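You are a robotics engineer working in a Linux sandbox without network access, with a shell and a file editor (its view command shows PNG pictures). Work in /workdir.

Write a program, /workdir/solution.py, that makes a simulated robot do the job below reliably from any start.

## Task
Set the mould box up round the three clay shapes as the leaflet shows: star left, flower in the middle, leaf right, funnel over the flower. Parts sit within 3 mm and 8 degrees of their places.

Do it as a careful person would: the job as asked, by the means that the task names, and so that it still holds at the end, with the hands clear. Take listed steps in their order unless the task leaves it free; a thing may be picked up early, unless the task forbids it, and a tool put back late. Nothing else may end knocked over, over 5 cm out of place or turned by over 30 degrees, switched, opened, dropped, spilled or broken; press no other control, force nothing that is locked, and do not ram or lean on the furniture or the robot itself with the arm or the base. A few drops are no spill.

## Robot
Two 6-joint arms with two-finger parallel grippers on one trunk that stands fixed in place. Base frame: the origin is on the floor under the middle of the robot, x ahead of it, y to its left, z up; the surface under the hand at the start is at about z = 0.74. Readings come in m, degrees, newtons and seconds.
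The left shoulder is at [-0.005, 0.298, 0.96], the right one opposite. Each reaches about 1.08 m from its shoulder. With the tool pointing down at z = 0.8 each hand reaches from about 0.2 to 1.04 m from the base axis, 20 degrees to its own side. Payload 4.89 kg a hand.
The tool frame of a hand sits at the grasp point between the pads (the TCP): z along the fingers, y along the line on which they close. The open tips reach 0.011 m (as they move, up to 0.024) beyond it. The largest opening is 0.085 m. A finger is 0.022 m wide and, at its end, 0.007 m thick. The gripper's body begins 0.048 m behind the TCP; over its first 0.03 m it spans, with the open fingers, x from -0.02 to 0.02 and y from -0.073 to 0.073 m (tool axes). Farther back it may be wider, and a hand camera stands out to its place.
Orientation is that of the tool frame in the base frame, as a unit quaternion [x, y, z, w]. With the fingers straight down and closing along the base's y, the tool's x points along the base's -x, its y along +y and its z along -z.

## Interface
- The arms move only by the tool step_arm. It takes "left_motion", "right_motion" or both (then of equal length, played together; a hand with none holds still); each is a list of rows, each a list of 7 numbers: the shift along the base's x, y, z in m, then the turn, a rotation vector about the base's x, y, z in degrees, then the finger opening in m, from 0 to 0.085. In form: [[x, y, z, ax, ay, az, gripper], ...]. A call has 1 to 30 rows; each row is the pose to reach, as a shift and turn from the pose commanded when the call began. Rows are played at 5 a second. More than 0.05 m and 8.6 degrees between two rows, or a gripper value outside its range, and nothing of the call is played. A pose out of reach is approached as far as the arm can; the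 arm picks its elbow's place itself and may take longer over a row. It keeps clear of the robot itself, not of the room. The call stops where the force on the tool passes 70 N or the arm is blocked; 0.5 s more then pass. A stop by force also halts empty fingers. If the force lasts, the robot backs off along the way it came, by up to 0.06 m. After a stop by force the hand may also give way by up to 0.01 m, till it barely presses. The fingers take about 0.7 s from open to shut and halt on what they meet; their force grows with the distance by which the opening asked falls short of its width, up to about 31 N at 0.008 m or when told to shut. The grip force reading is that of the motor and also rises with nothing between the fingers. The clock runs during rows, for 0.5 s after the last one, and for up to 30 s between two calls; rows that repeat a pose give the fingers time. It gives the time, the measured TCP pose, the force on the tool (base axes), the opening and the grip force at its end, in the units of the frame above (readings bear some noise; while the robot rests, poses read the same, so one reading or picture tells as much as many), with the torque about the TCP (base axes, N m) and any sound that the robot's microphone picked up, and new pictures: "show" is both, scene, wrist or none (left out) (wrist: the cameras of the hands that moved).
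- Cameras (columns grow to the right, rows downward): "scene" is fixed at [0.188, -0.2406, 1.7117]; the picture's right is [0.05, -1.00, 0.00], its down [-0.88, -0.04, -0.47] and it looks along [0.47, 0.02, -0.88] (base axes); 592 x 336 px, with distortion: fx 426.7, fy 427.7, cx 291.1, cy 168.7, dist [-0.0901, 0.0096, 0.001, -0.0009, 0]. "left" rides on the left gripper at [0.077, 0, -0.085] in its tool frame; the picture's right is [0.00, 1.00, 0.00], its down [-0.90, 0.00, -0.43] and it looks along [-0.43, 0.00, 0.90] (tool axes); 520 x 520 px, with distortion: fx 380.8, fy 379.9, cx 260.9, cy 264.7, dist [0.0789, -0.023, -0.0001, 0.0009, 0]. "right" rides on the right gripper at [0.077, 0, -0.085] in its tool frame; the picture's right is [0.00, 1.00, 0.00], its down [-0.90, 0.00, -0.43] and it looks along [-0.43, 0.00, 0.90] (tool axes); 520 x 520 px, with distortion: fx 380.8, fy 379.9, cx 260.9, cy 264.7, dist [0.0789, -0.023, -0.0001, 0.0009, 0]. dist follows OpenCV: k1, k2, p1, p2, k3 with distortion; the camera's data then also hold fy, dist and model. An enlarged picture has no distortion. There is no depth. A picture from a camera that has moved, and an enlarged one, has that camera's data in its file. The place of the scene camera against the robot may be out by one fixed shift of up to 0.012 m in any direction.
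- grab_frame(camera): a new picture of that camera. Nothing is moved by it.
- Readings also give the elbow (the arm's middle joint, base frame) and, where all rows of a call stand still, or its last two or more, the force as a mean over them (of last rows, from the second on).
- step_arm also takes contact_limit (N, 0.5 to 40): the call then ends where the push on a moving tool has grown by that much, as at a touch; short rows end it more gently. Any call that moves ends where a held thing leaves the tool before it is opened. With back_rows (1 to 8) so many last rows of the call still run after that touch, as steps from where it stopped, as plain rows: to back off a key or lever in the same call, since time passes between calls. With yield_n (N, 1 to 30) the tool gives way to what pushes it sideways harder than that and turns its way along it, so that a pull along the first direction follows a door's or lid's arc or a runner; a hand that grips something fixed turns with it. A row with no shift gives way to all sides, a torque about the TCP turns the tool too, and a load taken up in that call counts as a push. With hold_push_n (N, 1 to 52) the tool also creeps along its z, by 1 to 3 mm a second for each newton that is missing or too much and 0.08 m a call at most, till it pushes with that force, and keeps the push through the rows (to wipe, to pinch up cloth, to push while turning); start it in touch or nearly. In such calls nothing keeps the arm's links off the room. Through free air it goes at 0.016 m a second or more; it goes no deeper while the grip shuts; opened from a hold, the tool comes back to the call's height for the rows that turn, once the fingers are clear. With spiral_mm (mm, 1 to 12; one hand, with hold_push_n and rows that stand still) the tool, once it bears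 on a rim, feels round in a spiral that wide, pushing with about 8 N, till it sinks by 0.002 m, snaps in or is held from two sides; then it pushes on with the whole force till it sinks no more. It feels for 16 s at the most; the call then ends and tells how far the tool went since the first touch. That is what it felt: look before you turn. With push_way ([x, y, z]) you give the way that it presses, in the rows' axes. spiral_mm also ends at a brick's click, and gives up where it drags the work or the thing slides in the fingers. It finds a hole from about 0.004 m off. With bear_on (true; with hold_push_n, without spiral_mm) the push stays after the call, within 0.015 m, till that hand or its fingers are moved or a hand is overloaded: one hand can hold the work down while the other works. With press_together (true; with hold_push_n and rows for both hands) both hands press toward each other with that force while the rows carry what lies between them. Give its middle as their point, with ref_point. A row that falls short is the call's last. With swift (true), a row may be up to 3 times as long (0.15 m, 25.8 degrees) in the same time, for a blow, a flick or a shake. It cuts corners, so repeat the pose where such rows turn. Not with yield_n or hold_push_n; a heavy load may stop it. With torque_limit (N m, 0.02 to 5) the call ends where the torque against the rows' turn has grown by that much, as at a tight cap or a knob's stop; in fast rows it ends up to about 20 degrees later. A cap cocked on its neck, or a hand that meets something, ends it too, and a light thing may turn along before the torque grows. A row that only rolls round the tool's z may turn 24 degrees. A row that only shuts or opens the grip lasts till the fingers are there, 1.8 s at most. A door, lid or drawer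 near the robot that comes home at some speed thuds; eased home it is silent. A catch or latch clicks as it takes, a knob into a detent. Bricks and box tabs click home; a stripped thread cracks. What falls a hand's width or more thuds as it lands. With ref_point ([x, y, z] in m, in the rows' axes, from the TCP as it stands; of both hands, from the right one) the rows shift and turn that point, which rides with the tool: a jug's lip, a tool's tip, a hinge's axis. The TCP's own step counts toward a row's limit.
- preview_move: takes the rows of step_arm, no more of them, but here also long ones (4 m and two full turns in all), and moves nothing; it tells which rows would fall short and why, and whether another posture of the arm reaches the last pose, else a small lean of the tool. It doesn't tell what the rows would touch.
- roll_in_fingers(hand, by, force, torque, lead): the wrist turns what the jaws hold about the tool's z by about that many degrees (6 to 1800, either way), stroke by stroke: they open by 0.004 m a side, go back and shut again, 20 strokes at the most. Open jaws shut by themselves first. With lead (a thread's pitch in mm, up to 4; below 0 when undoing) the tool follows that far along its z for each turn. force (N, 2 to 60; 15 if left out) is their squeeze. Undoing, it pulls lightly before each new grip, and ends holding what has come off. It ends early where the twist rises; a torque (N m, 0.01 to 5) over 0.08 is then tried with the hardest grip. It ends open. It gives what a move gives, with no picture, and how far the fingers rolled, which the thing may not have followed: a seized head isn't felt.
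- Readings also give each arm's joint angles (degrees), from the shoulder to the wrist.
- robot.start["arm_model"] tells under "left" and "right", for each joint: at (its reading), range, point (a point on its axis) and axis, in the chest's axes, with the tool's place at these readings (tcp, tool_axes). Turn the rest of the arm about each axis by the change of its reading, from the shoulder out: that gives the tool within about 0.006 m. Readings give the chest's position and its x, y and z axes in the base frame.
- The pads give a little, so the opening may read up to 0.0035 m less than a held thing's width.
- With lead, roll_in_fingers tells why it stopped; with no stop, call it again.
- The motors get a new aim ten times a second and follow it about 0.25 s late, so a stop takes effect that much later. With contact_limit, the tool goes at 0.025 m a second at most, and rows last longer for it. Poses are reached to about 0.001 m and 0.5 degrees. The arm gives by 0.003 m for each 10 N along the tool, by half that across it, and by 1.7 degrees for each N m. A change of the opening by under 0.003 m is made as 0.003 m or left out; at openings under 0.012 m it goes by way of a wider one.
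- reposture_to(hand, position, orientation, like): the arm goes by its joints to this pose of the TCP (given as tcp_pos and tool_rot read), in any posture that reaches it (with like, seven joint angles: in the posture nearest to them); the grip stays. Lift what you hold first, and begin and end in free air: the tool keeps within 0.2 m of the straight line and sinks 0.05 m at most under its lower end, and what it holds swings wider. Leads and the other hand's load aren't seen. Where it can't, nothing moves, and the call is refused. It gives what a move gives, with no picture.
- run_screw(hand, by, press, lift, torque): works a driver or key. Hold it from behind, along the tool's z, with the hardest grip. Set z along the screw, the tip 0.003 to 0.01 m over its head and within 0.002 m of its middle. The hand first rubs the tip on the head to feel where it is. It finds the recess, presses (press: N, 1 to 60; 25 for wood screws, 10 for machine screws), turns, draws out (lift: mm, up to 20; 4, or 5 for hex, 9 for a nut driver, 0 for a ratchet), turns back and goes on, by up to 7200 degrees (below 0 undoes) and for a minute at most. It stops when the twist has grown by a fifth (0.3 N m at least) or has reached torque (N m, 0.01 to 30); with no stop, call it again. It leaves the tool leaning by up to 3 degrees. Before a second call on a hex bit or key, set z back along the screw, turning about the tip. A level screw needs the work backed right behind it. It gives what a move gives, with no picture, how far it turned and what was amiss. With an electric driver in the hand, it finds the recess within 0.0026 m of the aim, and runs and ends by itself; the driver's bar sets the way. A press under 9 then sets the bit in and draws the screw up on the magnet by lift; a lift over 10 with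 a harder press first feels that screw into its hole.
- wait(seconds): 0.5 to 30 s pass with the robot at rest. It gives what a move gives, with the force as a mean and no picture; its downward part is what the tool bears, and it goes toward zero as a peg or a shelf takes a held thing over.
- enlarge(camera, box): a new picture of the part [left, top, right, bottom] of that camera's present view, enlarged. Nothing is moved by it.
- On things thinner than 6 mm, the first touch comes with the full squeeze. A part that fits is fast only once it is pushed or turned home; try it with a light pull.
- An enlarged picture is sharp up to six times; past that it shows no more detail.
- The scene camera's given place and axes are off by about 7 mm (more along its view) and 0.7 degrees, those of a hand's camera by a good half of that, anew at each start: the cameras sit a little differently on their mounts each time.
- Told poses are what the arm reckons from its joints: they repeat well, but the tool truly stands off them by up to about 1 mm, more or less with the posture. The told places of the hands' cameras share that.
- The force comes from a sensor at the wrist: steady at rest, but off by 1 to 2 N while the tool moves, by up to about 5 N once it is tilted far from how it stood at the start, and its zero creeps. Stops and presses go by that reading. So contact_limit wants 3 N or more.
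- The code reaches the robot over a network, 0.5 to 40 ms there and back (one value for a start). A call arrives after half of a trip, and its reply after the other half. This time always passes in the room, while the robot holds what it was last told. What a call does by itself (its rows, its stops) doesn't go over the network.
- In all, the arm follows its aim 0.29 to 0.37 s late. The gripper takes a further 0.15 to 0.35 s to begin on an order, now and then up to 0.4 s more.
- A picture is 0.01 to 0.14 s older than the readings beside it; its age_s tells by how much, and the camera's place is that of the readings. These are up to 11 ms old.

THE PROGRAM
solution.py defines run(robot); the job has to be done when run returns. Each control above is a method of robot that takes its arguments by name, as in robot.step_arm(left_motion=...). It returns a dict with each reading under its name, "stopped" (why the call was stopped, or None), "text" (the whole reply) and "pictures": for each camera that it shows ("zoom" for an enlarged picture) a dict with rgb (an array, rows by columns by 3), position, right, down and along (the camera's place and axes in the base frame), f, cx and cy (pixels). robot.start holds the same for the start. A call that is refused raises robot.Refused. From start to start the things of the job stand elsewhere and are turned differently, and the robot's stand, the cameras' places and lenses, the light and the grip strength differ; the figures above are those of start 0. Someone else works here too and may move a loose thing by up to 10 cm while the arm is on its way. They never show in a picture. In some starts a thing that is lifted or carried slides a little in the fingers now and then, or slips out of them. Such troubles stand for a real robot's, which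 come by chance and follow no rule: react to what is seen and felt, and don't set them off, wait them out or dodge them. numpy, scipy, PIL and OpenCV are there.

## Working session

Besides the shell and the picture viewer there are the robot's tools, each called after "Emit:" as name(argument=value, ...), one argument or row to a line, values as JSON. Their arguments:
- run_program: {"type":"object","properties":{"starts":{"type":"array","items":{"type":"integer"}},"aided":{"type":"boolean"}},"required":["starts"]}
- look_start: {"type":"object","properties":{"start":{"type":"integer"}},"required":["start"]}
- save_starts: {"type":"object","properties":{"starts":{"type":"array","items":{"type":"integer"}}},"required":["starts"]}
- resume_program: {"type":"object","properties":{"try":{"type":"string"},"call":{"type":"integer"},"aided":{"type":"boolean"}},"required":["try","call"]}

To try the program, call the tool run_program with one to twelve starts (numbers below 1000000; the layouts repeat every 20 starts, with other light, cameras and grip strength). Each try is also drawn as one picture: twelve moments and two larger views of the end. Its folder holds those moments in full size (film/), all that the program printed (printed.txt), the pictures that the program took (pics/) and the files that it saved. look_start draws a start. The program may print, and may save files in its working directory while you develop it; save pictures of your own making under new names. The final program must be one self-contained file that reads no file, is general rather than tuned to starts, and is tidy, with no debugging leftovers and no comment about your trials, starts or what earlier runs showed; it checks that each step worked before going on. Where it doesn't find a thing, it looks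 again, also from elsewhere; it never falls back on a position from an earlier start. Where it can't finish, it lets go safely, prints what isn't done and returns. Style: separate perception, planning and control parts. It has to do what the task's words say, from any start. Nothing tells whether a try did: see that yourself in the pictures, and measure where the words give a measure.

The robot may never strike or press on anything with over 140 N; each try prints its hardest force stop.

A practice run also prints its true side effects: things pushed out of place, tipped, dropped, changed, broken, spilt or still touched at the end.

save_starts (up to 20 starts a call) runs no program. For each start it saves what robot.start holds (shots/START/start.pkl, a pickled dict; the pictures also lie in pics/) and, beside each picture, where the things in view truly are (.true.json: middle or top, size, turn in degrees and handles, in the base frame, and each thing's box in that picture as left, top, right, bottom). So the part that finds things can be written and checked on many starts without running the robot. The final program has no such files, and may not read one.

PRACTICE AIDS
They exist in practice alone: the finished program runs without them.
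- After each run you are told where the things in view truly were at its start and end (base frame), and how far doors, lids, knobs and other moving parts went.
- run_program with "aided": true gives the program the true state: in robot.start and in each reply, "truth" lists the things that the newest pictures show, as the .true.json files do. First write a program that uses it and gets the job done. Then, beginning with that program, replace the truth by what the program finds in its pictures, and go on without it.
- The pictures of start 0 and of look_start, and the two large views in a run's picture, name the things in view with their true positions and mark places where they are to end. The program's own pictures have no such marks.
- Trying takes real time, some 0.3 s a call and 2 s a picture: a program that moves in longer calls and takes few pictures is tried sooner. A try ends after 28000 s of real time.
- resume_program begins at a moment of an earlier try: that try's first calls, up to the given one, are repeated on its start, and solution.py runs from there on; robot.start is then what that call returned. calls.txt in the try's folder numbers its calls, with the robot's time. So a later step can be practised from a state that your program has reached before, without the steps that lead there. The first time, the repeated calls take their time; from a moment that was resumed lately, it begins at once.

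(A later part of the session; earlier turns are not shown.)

Emit:
run_program(
  starts=[47,48,44,49,52,53,54,55],
  aided=true,
)

```text
start 47: the program ran to its end; ended at 1029 s after 498 calls; force stops 0; side effects: none; picture: runs/018_start47/film.png
truly, at the start (base frame, m): cream clay star middle [0.513, -0.18, 0.765], turned -90.0 degrees; brown clay flower middle [0.535, -0.346, 0.763], turned 85.0 degrees; grey clay leaf middle [0.513, -0.12, 0.765], turned -90.0 degrees; pink key stud middle [0.471, -0.009, 0.764], turned 116.0 degrees; long blue wall middle [0.533, 0.24, 0.781], turned -90.0 degrees; long blue wall middle [0.643, 0.24, 0.781], turned -90.0 degrees; short blue wall middle [0.698, 0.24, 0.781], turned -90.0 degrees; short blue wall middle [0.588, 0.24, 0.781], turned -90.0 degrees; orange corner clip middle [0.582, -0.126, 0.761], turned 178.0 degrees; orange corner clip middle [0.586, -0.192, 0.761], turned -90.0 degrees; orange corner clip middle [0.752, -0.095, 0.761], turned -104.0 degrees; orange corner clip middle [0.723, -0.15, 0.761], turned -93.0 degrees; white funnel bridge middle [0.671, -0.261, 0.773], turned -136.0 degrees; black mould base middle [0.628, 0.02, 0.763], turned -90.0 degrees; mould parts board middle [0.618, 0.02, 0.753], turned -90.0 degrees; yellow t-shirt middle [0.617, -0.475, 0.775], its own corners (two of the hem, then the upper outer ends) [[0.537, -0.47, 0.742], [0.612, -0.452, 0.741], [0.634, -0.573, 0.741], [0.556, -0.402, 0.743]], the middle of its top edge [0.709, -0.527, 0.742], 17% lying open
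truly, at the end (base frame, m): cream clay star middle [0.628, 0.062, 0.775], turned -90.0 degrees; brown clay flower middle [0.628, 0.02, 0.775], turned -90.0 degrees; grey clay leaf middle [0.628, -0.022, 0.775], turned -90.0 degrees; pink key stud middle [0.603, 0.0, 0.776], turned -15.0 degrees; pink key stud middle [0.655, 0.041, 0.776], turned -141.0 degrees; long blue wall middle [0.669, 0.02, 0.788], turned -90.0 degrees; long blue wall middle [0.588, 0.02, 0.788], turned -90.0 degrees; short blue wall middle [0.628, -0.048, 0.788], turned 180.0 degrees; short blue wall middle [0.628, 0.088, 0.788], turned -180.0 degrees; orange corner clip middle [0.595, -0.04, 0.811], turned 0.0 degrees; orange corner clip middle [0.662, 0.081, 0.811], turned -180.0 degrees; orange corner clip middle [0.662, -0.04, 0.811], turned 90.0 degrees; orange corner clip middle [0.595, 0.081, 0.811], turned -90.0 degrees; white funnel bridge middle [0.629, 0.019, 0.827], turned 90.0 degrees; black mould base middle [0.628, 0.02, 0.763], turned -90.0 degrees; mould parts board middle [0.618, 0.02, 0.753], turned -90.0 degrees
The stud is in place.
The stud is in place.
The leaf is in place.
The star is in place.
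The flower is in place.
The long wall is in place.
The long wall is in place.
The short wall is in place.
Trouble: the short wall has left the left hand
The short wall is in place.
The clip is in place.
The clip is in place.
Trouble: the right hand met something on its way to the clip
The clip is in place.
The clip is in place.
The bridge is in place.
The mould box is set up.

start 48: the program ran to its end; ended at 1982 s after 867 calls; force stops 0; side effects: none; picture: runs/018_start48/film.png
truly, at the start (base frame, m): cream clay star middle [0.538, -0.312, 0.751], turned 6.0 degrees; brown clay flower middle [0.613, -0.34, 0.765], turned -90.0 degrees; grey clay leaf middle [0.54, -0.219, 0.751], turned -69.0 degrees; pink key stud middle [0.612, -0.137, 0.764], turned -23.0 degrees; pink key stud middle [0.653, -0.268, 0.764], turned 41.0 degrees; long blue wall middle [0.633, 0.14, 0.781], turned -90.0 degrees; long blue wall middle [0.743, 0.14, 0.781], turned -90.0 degrees; short blue wall middle [0.798, 0.14, 0.781], turned -90.0 degrees; short blue wall middle [0.688, 0.14, 0.781], turned -90.0 degrees; orange corner clip middle [0.822, -0.212, 0.761], turned -33.0 degrees; orange corner clip middle [0.699, -0.216, 0.761], turned -175.0 degrees; orange corner clip middle [0.845, -0.071, 0.761], turned -23.0 degrees; orange corner clip middle [0.756, -0.278, 0.761], turned 158.0 degrees; white funnel bridge middle [0.742, -0.404, 0.773], turned -141.0 degrees; yellow t-shirt middle [0.717, -0.575, 0.775], its own corners (two of the hem, then the upper outer ends) [[0.637, -0.57, 0.742], [0.712, -0.552, 0.741], [0.734, -0.673, 0.741], [0.657, -0.502, 0.743]], the middle of its top edge [0.809, -0.627, 0.742], 17% lying open; black mould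 base middle [0.728, -0.08, 0.763], turned -90.0 degrees
truly, at the end (base frame, m): cream clay star middle [0.729, -0.038, 0.775], turned 90.0 degrees; brown clay flower middle [0.729, -0.08, 0.775], turned 90.0 degrees; grey clay leaf middle [0.728, -0.122, 0.775], turned 90.0 degrees; pink key stud middle [0.702, -0.101, 0.776], turned -80.0 degrees; pink key stud middle [0.755, -0.059, 0.776], turned 35.0 degrees; long blue wall middle [0.769, -0.08, 0.788], turned -90.0 degrees; long blue wall middle [0.688, -0.079, 0.788], turned -90.0 degrees; short blue wall middle [0.728, -0.012, 0.788], turned -180.0 degrees; short blue wall middle [0.729, -0.148, 0.788], turned -180.0 degrees; orange corner clip middle [0.761, -0.141, 0.811], turned 90.0 degrees; orange corner clip middle [0.695, -0.14, 0.811], turned 0.0 degrees; orange corner clip middle [0.695, -0.019, 0.811], turned -90.0 degrees; orange corner clip middle [0.761, -0.02, 0.811], turned -179.0 degrees; white funnel bridge middle [0.728, -0.081, 0.827], turned -89.0 degrees; black mould base middle [0.728, -0.08, 0.763], turned -90.0 degrees; mould parts board middle [0.718, -0.08, 0.753], turned -90.0 degrees
The stud is in place.
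The stud is in place.
The leaf is in place.
Trouble: the star has left the right hand
Trouble: the star has left the left hand
The star is in place.
Trouble: the flower has left the right hand
The flower is in place.
The long wall is in place.
Trouble: the long wall has left the left hand
The long wall is in place.
Trouble: the short wall has left the right hand
Trouble: the short wall has left the right hand
Trouble: the short wall has left the left hand
Trouble: the fingers find no room round the short wall
The short wall is in place.
Trouble: the short wall has to be put aside for now
The short wall is in place.
Trouble: the clip has left the right hand
The clip is in place.
The clip is in place.
The clip is in place.
The clip is in place.
The bridge is in place.
The mould box is set up.

start 44: the program ran to its end; ended at 1303 s after 641 calls; force stops 0; side effects: none; picture: runs/018_start44/film.png
truly, at the start (base frame, m): cream clay star middle [0.492, -0.285, 0.751], turned -52.0 degrees; brown clay flower middle [0.584, -0.431, 0.763], turned -61.0 degrees; grey clay leaf middle [0.492, -0.223, 0.752], turned -44.0 degrees; pink key stud middle [0.501, 0.016, 0.752], turned 59.0 degrees; pink key stud middle [0.549, -0.021, 0.764], turned 146.0 degrees; long blue wall middle [0.583, 0.14, 0.781], turned -90.0 degrees; long blue wall middle [0.693, 0.14, 0.781], turned -90.0 degrees; short blue wall middle [0.748, 0.14, 0.781], turned -90.0 degrees; short blue wall middle [0.638, 0.14, 0.781], turned -90.0 degrees; orange corner clip middle [0.642, -0.211, 0.761], turned -164.0 degrees; orange corner clip middle [0.789, -0.271, 0.761], turned -66.0 degrees; orange corner clip middle [0.778, -0.167, 0.761], turned -8.0 degrees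; orange corner clip middle [0.709, -0.284, 0.761], turned -155.0 degrees; white funnel bridge middle [0.767, -0.356, 0.773], turned 81.0 degrees; black mould base middle [0.678, -0.08, 0.763], turned -90.0 degrees; mould parts board middle [0.668, -0.08, 0.753], turned -90.0 degrees
truly, at the end (base frame, m): cream clay star middle [0.678, -0.038, 0.775], turned 90.0 degrees; brown clay flower middle [0.679, -0.08, 0.775], turned 90.0 degrees; grey clay leaf middle [0.679, -0.122, 0.775], turned 90.0 degrees; pink key stud middle [0.653, -0.101, 0.776], turned 47.0 degrees; pink key stud middle [0.705, -0.059, 0.776], turned 67.0 degrees; long blue wall middle [0.719, -0.079, 0.788], turned -90.0 degrees; long blue wall middle [0.638, -0.08, 0.788], turned -90.0 degrees; short blue wall middle [0.679, -0.148, 0.788], turned -180.0 degrees; short blue wall middle [0.678, -0.012, 0.788], turned -180.0 degrees; orange corner clip middle [0.646, -0.141, 0.811], turned 1.0 degrees; orange corner clip middle [0.645, -0.02, 0.811], turned -90.0 degrees; orange corner clip middle [0.712, -0.141, 0.811], turned 90.0 degrees; orange corner clip middle [0.712, -0.019, 0.811], turned -180.0 degrees; white funnel bridge middle [0.678, -0.081, 0.827], turned -90.0 degrees; black mould base middle [0.679, -0.08, 0.763], turned -90.0 degrees; mould parts board middle [0.668, -0.08, 0.753], turned -90.0 degrees
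The stud is in place.
The stud is in place.
The leaf is in place.
The star is in place.
The flower is in place.
Trouble: the long wall has left the right hand
The long wall is in place.
The long wall is in place.
The short wall is in place.
Trouble: the short wall has left the left hand
The short wall is in place.
Trouble: the clip has left the right hand
The clip is in place.
The clip is in place.
The clip is in place.
The clip is in place.
Trouble: the bridge has left the right hand
The bridge is in place.
The mould box is set up.

start 49: the program ran to its end; ended at 2056 s after 840 calls; force stops 0; side effects: none; picture: runs/018_start49/film.png
truly, at the start (base frame, m): cream clay star middle [0.613, -0.23, 0.765], turned -90.0 degrees; brown clay flower middle [0.648, -0.388, 0.763], turned 115.0 degrees; grey clay leaf middle [0.553, -0.201, 0.752], turned 95.0 degrees; pink key stud middle [0.582, 0.076, 0.764], turned 77.0 degrees; pink key stud middle [0.578, -0.022, 0.764], turned -141.0 degrees; long blue wall middle [0.633, 0.19, 0.781], turned -90.0 degrees; long blue wall middle [0.743, 0.19, 0.781], turned -90.0 degrees; short blue wall middle [0.798, 0.19, 0.781], turned -90.0 degrees; short blue wall middle [0.688, 0.19, 0.781], turned -90.0 degrees; orange corner clip middle [0.702, -0.173, 0.761], turned -78.0 degrees; orange corner clip middle [0.686, -0.242, 0.761], turned -90.0 degrees; orange corner clip middle [0.812, -0.165, 0.761], turned -11.0 degrees; orange corner clip middle [0.844, -0.252, 0.761], turned -167.0 degrees; white funnel bridge middle [0.75, -0.361, 0.773], turned -124.0 degrees; yellow t-shirt middle [0.717, -0.525, 0.775], its own corners (two of the hem, then the upper outer ends) [[0.637, -0.52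, 0.742], [0.712, -0.502, 0.741], [0.734, -0.623, 0.741], [0.656, -0.452, 0.743]], the middle of its top edge [0.809, -0.577, 0.742], 17% lying open; black mould base middle [0.728, -0.03, 0.763], turned -90.0 degrees
truly, at the end (base frame, m): cream clay star middle [0.728, 0.013, 0.775], turned -90.0 degrees; brown clay flower middle [0.728, -0.03, 0.775], turned -90.0 degrees; grey clay leaf middle [0.729, -0.072, 0.775], turned 90.0 degrees; pink key stud middle [0.703, -0.05, 0.776], turned 97.0 degrees; pink key stud middle [0.754, -0.008, 0.776], turned -84.0 degrees; long blue wall middle [0.769, -0.03, 0.788], turned -90.0 degrees; long blue wall middle [0.76, 0.138, 0.766], turned -92.0 degrees; short blue wall middle [0.798, 0.19, 0.781], turned -90.0 degrees; short blue wall middle [0.688, 0.19, 0.781], turned -90.0 degrees; orange corner clip middle [0.702, -0.173, 0.761], turned -78.0 degrees; orange corner clip middle [0.686, -0.242, 0.761], turned -90.0 degrees; orange corner clip middle [0.812, -0.165, 0.761], turned -11.0 degrees; orange corner clip middle [0.844, -0.252, 0.761], turned -167.0 degrees; white funnel bridge middle [0.75, -0.361, 0.773], turned -124.0 degrees; yellow t-shirt middle [0.717, -0.525, 0.775], its own corners (two of the hem, then the upper outer ends) [[0.637, -0.52, 0.742], [0.712, -0.502, 0.741], [0.734, -0.623, 0.741], [0.656, -0.452, 0.743]], the middle of its top edge [0.809, -0.577, 0.742], 17% lying open
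The stud is in place.
The stud is in place.
The leaf is in place.
The star is in place.
The flower is in place.
The long wall is in place.
Trouble: the long wall has left the left hand
Trouble: the fingers find no room round the long wall
Trouble: the fingers find no room round the long wall
Trouble: the fingers find no room round the long wall
Trouble: the fingers find no room round the long wall
Trouble: the fingers find no room round the long wall
Trouble: the fingers find no room round the long wall
Trouble: the fingers find no room round the long wall
Trouble: the fingers find no room round the long wall
Trouble: the fingers find no room round the long wall
Trouble: the fingers find no room round the long wall
Trouble: the fingers find no room round the long wall
Trouble: the fingers find no room round the long wall
Trouble: the fingers find no room round the long wall
Trouble: the fingers find no room round the long wall
Trouble: the fingers find no room round the long wall
Trouble: the fingers find no room round the long wall
Trouble: the fingers find no room round the long wall
Trouble: the fingers find no room round the long wall
Trouble: the fingers find no room round the long wall
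Trouble: the fingers find no room round the long wall
Trouble: the fingers find no room round the long wall
Trouble: the fingers find no room round the long wall
Trouble: the fingers find no room round the long wall
Trouble: the fingers find no room round the long wall
Giving up: the fingers find no room round the long wall
Not in place: 1 x long wall, 2 x short wall, 4 x clip, 1 x bridge

start 52: the program ran to its end; ended at 1941 s after 842 calls; force stops 0; side effects: none; picture: runs/018_start52/film.png
truly, at the start (base frame, m): cream clay star middle [0.476, -0.246, 0.751], turned 139.0 degrees; brown clay flower middle [0.633, -0.32, 0.763], turned 105.0 degrees; grey clay leaf middle [0.603, -0.181, 0.765], turned -69.0 degrees; pink key stud middle [0.578, 0.073, 0.764], turned -112.0 degrees; pink key stud middle [0.555, 0.04, 0.764], turned -173.0 degrees; long blue wall middle [0.583, 0.19, 0.781], turned -90.0 degrees; long blue wall middle [0.693, 0.19, 0.781], turned -90.0 degrees; short blue wall middle [0.748, 0.19, 0.781], turned -90.0 degrees; short blue wall middle [0.638, 0.19, 0.781], turned -90.0 degrees; orange corner clip middle [0.795, 0.049, 0.761], turned 173.0 degrees; orange corner clip middle [0.665, -0.163, 0.761], turned -85.0 degrees; orange corner clip middle [0.795, -0.171, 0.761], turned -14.0 degrees; orange corner clip middle [0.807, -0.081, 0.761], turned 84.0 degrees; white funnel bridge middle [0.776, -0.332, 0.773], turned 28.0 degrees; yellow t-shirt middle [0.667, -0.525, 0.775], its own corners (two of the hem, then the upper outer ends) [[0.586, -0.52, 0.742], [0.662, -0.502, 0.741], [0.683, -0.623, 0.741], [0.606, -0.452, 0.743]], the middle of its top edge [0.759, -0.578, 0.742], 17% lying open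; black mould base middle [0.678, -0.03, 0.763], turned -90.0 degrees
truly, at the end (base frame, m): cream clay star middle [0.684, 0.014, 0.775], turned -88.0 degrees; brown clay flower middle [0.686, -0.029, 0.775], turned 92.0 degrees; grey clay leaf middle [0.687, -0.071, 0.775], turned -88.0 degrees; pink key stud middle [0.661, -0.051, 0.776], turned -151.0 degrees; pink key stud middle [0.711, -0.006, 0.776], turned 131.0 degrees; long blue wall middle [0.726, -0.026, 0.788], turned -88.0 degrees; long blue wall middle [0.593, -0.012, 0.762], turned 92.0 degrees; short blue wall middle [0.748, 0.19, 0.781], turned -90.0 degrees; short blue wall middle [0.638, 0.19, 0.781], turned -90.0 degrees; orange corner clip middle [0.795, 0.049, 0.761], turned 173.0 degrees; orange corner clip middle [0.665, -0.163, 0.761], turned -85.0 degrees; orange corner clip middle [0.795, -0.171, 0.761], turned -14.0 degrees; orange corner clip middle [0.807, -0.081, 0.761], turned 84.0 degrees; white funnel bridge middle [0.776, -0.332, 0.773], turned 28.0 degrees; yellow t-shirt middle [0.667, -0.525, 0.775], its own corners (two of the hem, then the upper outer ends) [[0.586, -0.52, 0.742], [0.662, -0.502, 0.741], [0.683, -0.623, 0.741], [0.606, -0.452, 0.743]], the middle of its top edge [0.759, -0.578, 0.742], 17% lying open
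The stud is in place.
The stud is in place.
The leaf is in place.
The star is in place.
The flower is in place.
The long wall is in place.
Trouble: the long wall has left the left hand
Trouble: the long wall has left the right hand
Trouble: the fingers find no room round the long wall
Trouble: the fingers find no room round the long wall
Trouble: the fingers find no room round the long wall
Trouble: the fingers find no room round the long wall
Trouble: the fingers find no room round the long wall
Trouble: the fingers find no room round the long wall
Trouble: the fingers find no room round the long wall
Trouble: the fingers find no room round the long wall
Trouble: the fingers find no room round the long wall
Trouble: the fingers find no room round the long wall
Trouble: the fingers find no room round the long wall
Trouble: the fingers find no room round the long wall
Trouble: the fingers find no room round the long wall
Trouble: the fingers find no room round the long wall
Trouble: the fingers find no room round the long wall
Trouble: the fingers find no room round the long wall
Trouble: the fingers find no room round the long wall
Trouble: the fingers find no room round the long wall
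Trouble: the fingers find no room round the long wall
Trouble: the fingers find no room round the long wall
Trouble: the fingers find no room round the long wall
Trouble: the fingers find no room round the long wall
Trouble: the fingers shut to 0.0 mm on a long wall of 26.6 mm
Giving up: the fingers shut to 0.0 mm on a long wall of 26.6 mm
Not in place: 1 x long wall, 2 x short wall, 4 x clip, 1 x bridge

start 53: the program ran to its end; ended at 2500 s after 1101 calls; force stops 0; side effects: none; picture: runs/018_start53/film.png
truly, at the start (base frame, m): cream clay star middle [0.47, -0.211, 0.751], turned 154.0 degrees; brown clay flower middle [0.491, -0.276, 0.755], turned 84.0 degrees; grey clay leaf middle [0.474, -0.058, 0.752], turned 1.0 degrees; pink key stud middle [0.492, -0.137, 0.752], turned -146.0 degrees; pink key stud middle [0.613, -0.161, 0.764], turned 151.0 degrees; long blue wall middle [0.583, 0.24, 0.781], turned -90.0 degrees; long blue wall middle [0.693, 0.24, 0.781], turned -90.0 degrees; short blue wall middle [0.748, 0.24, 0.781], turned -90.0 degrees; short blue wall middle [0.638, 0.24, 0.781], turned -90.0 degrees; orange corner clip middle [0.799, -0.185, 0.761], turned -51.0 degrees; orange corner clip middle [0.643, -0.113, 0.761], turned -177.0 degrees; orange corner clip middle [0.699, -0.154, 0.761], turned 101.0 degrees; orange corner clip middle [0.804, -0.073, 0.761], turned -170.0 degrees; white funnel bridge middle [0.735, -0.282, 0.773], turned 150.0 degrees; yellow t-shirt middle [0.667, -0.475, 0.775], its own corners (two of the hem, then the upper outer ends) [[0.586, -0.47, 0.742], [0.662, -0.452, 0.741], [0.683, -0.573, 0.741], [0.606, -0.402, 0.743]], the middle of its top edge [0.759, -0.528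, 0.742], 17% lying open; black mould base middle [0.678, 0.02, 0.763], turned -90.0 degrees
truly, at the end (base frame, m): cream clay star middle [0.68, 0.062, 0.775], turned 90.0 degrees; brown clay flower middle [0.68, 0.02, 0.775], turned -90.0 degrees; grey clay leaf middle [0.679, -0.022, 0.775], turned 90.0 degrees; pink key stud middle [0.654, -0.002, 0.776], turned 9.0 degrees; pink key stud middle [0.705, 0.04, 0.776], turned 161.0 degrees; long blue wall middle [0.639, 0.02, 0.788], turned 90.0 degrees; long blue wall middle [0.72, 0.02, 0.788], turned -90.0 degrees; short blue wall middle [0.68, -0.048, 0.788], turned -180.0 degrees; short blue wall middle [0.68, 0.088, 0.788], turned 0.0 degrees; orange corner clip middle [0.712, 0.081, 0.811], turned -180.0 degrees; orange corner clip middle [0.647, -0.041, 0.811], turned 1.0 degrees; orange corner clip middle [0.712, -0.041, 0.811], turned 90.0 degrees; orange corner clip middle [0.647, 0.081, 0.811], turned -91.0 degrees; white funnel bridge middle [0.679, 0.019, 0.827], turned 90.0 degrees; black mould base middle [0.68, 0.02, 0.763], turned -90.0 degrees; mould parts board middle [0.668, 0.02, 0.753], turned -90.0 degrees
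The stud is in place.
Trouble: the stud is no longer where it was
Trouble: the stud has to be put aside for now
Trouble: the right hand fell short of its goal
The stud is in place.
The leaf is in place.
The flower is in place.
The star is in place.
Trouble: the long wall has left the right hand
Trouble: the long wall has left the left hand
Trouble: the long wall has to be put aside for now
The long wall is in place.
Trouble: the long wall sits 7.9 mm and 1 degrees off its place
Trouble: the long wall has to be put aside for now
The long wall is in place.
The long wall is in place.
Trouble: the short wall has left the left hand
Trouble: the short wall has to be put aside for now
The short wall is in place.
The short wall is in place.
The clip is in place.
Trouble: the clip has left the left hand
Trouble: the clip has to be put aside for now
The clip is in place.
Trouble: the clip has left the right hand
Trouble: the clip has to be put aside for now
The clip is in place.
The clip is in place.
Trouble: the bridge has left the right hand
The bridge is in place.
The mould box is set up.

start 54: the program ran to its end; ended at 1323 s after 628 calls; force stops 0; side effects: none; picture: runs/018_start54/film.png
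truly, at the start (base frame, m): cream clay star middle [0.563, -0.18, 0.765], turned -90.0 degrees; brown clay flower middle [0.543, -0.326, 0.763], turned -167.0 degrees; grey clay leaf middle [0.491, -0.15, 0.751], turned 23.0 degrees; pink key stud middle [0.537, -0.039, 0.764], turned -120.0 degrees; pink key stud middle [0.594, 0.14, 0.764], turned -87.0 degrees; long blue wall middle [0.583, 0.24, 0.781], turned -90.0 degrees; long blue wall middle [0.693, 0.24, 0.781], turned -90.0 degrees; short blue wall middle [0.748, 0.24, 0.781], turned -90.0 degrees; short blue wall middle [0.638, 0.24, 0.781], turned -90.0 degrees; orange corner clip middle [0.763, -0.202, 0.761], turned -104.0 degrees; orange corner clip middle [0.621, -0.164, 0.761], turned -100.0 degrees; orange corner clip middle [0.793, -0.029, 0.761], turned -91.0 degrees; orange corner clip middle [0.691, -0.109, 0.761], turned -97.0 degrees; white funnel bridge middle [0.75, -0.317, 0.773], turned 66.0 degrees; yellow t-shirt middle [0.667, -0.475, 0.775], its own corners (two of the hem, then the upper outer ends) [[0.586, -0.47, 0.742], [0.662, -0.452, 0.741], [0.683, -0.573, 0.741], [0.606, -0.402, 0.743]], the middle of its top edge [0.759, -0.528, 0.742], 17% lying open; black mould base middle [0.678, 0.02, 0.763], turned -90.0 degrees
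truly, at the end (base frame, m): cream clay star middle [0.678, 0.062, 0.775], turned -90.0 degrees; brown clay flower middle [0.678, 0.02, 0.775], turned -90.0 degrees; grey clay leaf middle [0.678, -0.022, 0.775], turned 90.0 degrees; pink key stud middle [0.652, -0.001, 0.776], turned -11.0 degrees; pink key stud middle [0.705, 0.042, 0.776], turned -113.0 degrees; long blue wall middle [0.719, 0.02, 0.788], turned -90.0 degrees; long blue wall middle [0.638, 0.02, 0.788], turned 90.0 degrees; short blue wall middle [0.679, -0.048, 0.788], turned -180.0 degrees; short blue wall middle [0.678, 0.088, 0.788], turned 0.0 degrees; orange corner clip middle [0.712, -0.04, 0.811], turned 90.0 degrees; orange corner clip middle [0.646, -0.04, 0.811], turned 1.0 degrees; orange corner clip middle [0.644, 0.08, 0.811], turned -90.0 degrees; orange corner clip middle [0.712, 0.081, 0.811], turned 180.0 degrees; white funnel bridge middle [0.678, 0.02, 0.827], turned -90.0 degrees; black mould base middle [0.678, 0.02, 0.763], turned -90.0 degrees; mould parts board middle [0.668, 0.02, 0.753], turned -90.0 degrees
The stud is in place.
The stud is in place.
The leaf is in place.
The star is in place.
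The flower is in place.
Trouble: the long wall has left the right hand
The long wall is in place.
Trouble: the long wall has left the left hand
Trouble: the long wall has left the right hand
The long wall is in place.
Trouble: the short wall has left the left hand
Trouble: the short wall has left the left hand
The short wall is in place.
The short wall is in place.
The clip is in place.
The clip is in place.
The clip is in place.
The clip is in place.
The bridge is in place.
The mould box is set up.

start 55: the program ran to its end; ended at 2022 s after 904 calls; force stops 0; side effects: none; picture: runs/018_start55/film.png
truly, at the start (base frame, m): cream clay star middle [0.663, -0.18, 0.765], turned -90.0 degrees; brown clay flower middle [0.686, -0.293, 0.763], turned 141.0 degrees; grey clay leaf middle [0.595, -0.141, 0.752], turned 83.0 degrees; pink key stud middle [0.686, 0.053, 0.764], turned -176.0 degrees; pink key stud middle [0.589, -0.095, 0.752], turned -71.0 degrees; long blue wall middle [0.683, 0.24, 0.781], turned -90.0 degrees; long blue wall middle [0.793, 0.24, 0.781], turned -90.0 degrees; short blue wall middle [0.848, 0.24, 0.781], turned -90.0 degrees; short blue wall middle [0.738, 0.24, 0.781], turned -90.0 degrees; orange corner clip middle [0.757, -0.123, 0.761], turned -94.0 degrees; orange corner clip middle [0.735, -0.192, 0.761], turned -90.0 degrees; orange corner clip middle [0.889, 0.135, 0.761], turned -142.0 degrees; orange corner clip middle [0.885, -0.164, 0.761], turned -10.0 degrees; white funnel bridge middle [0.856, -0.248, 0.773], turned 93.0 degrees; yellow t-shirt middle [0.767, -0.475, 0.775], its own corners (two of the hem, then the upper outer ends) [[0.686, -0.47, 0.742], [0.762, -0.452, 0.741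], [0.783, -0.573, 0.741], [0.706, -0.402, 0.743]], the middle of its top edge [0.859, -0.528, 0.742], 17% lying open; black mould base middle [0.778, 0.02, 0.763], turned -90.0 degrees
truly, at the end (base frame, m): cream clay star middle [0.779, 0.062, 0.775], turned -90.0 degrees; brown clay flower middle [0.778, 0.02, 0.775], turned 90.0 degrees; grey clay leaf middle [0.778, -0.022, 0.775], turned 90.0 degrees; pink key stud middle [0.804, 0.041, 0.776], turned -165.0 degrees; pink key stud middle [0.752, -0.001, 0.776], turned 76.0 degrees; long blue wall middle [0.737, 0.02, 0.788], turned -90.0 degrees; long blue wall middle [0.819, 0.019, 0.788], turned 90.0 degrees; short blue wall middle [0.778, -0.048, 0.788], turned 0.0 degrees; short blue wall middle [0.778, 0.088, 0.788], turned 180.0 degrees; orange corner clip middle [0.745, 0.08, 0.811], turned -90.0 degrees; orange corner clip middle [0.745, -0.041, 0.811], turned 0.0 degrees; orange corner clip middle [0.812, 0.081, 0.811], turned 180.0 degrees; orange corner clip middle [0.811, -0.04, 0.811], turned 90.0 degrees; white funnel bridge middle [0.778, 0.02, 0.827], turned 90.0 degrees; black mould base middle [0.778, 0.02, 0.763], turned -90.0 degrees; mould parts board middle [0.768, 0.02, 0.753], turned -90.0 degrees
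Trouble: the stud is no longer where it was
The stud is in place.
The stud is in place.
Trouble: the leaf has left the left hand
Trouble: the leaf has left the right hand
The leaf is in place.
Trouble: the star has left the left hand
The star is in place.
Trouble: the flower has left the right hand
The flower is in place.
Trouble: the long wall has left the left hand
Trouble: the right hand fell short of its goal
Trouble: the right hand fell short of its goal
The long wall is in place.
The long wall is in place.
Trouble: the short wall sits 3.1 mm and 2 degrees off its place
Trouble: the short wall has left the left hand
The short wall is in place.
The clip is in place.
The clip is in place.
The clip is in place.
The clip is in place.
Trouble: the bridge has left the right hand
The bridge is in place.
The mould box is set up.
```

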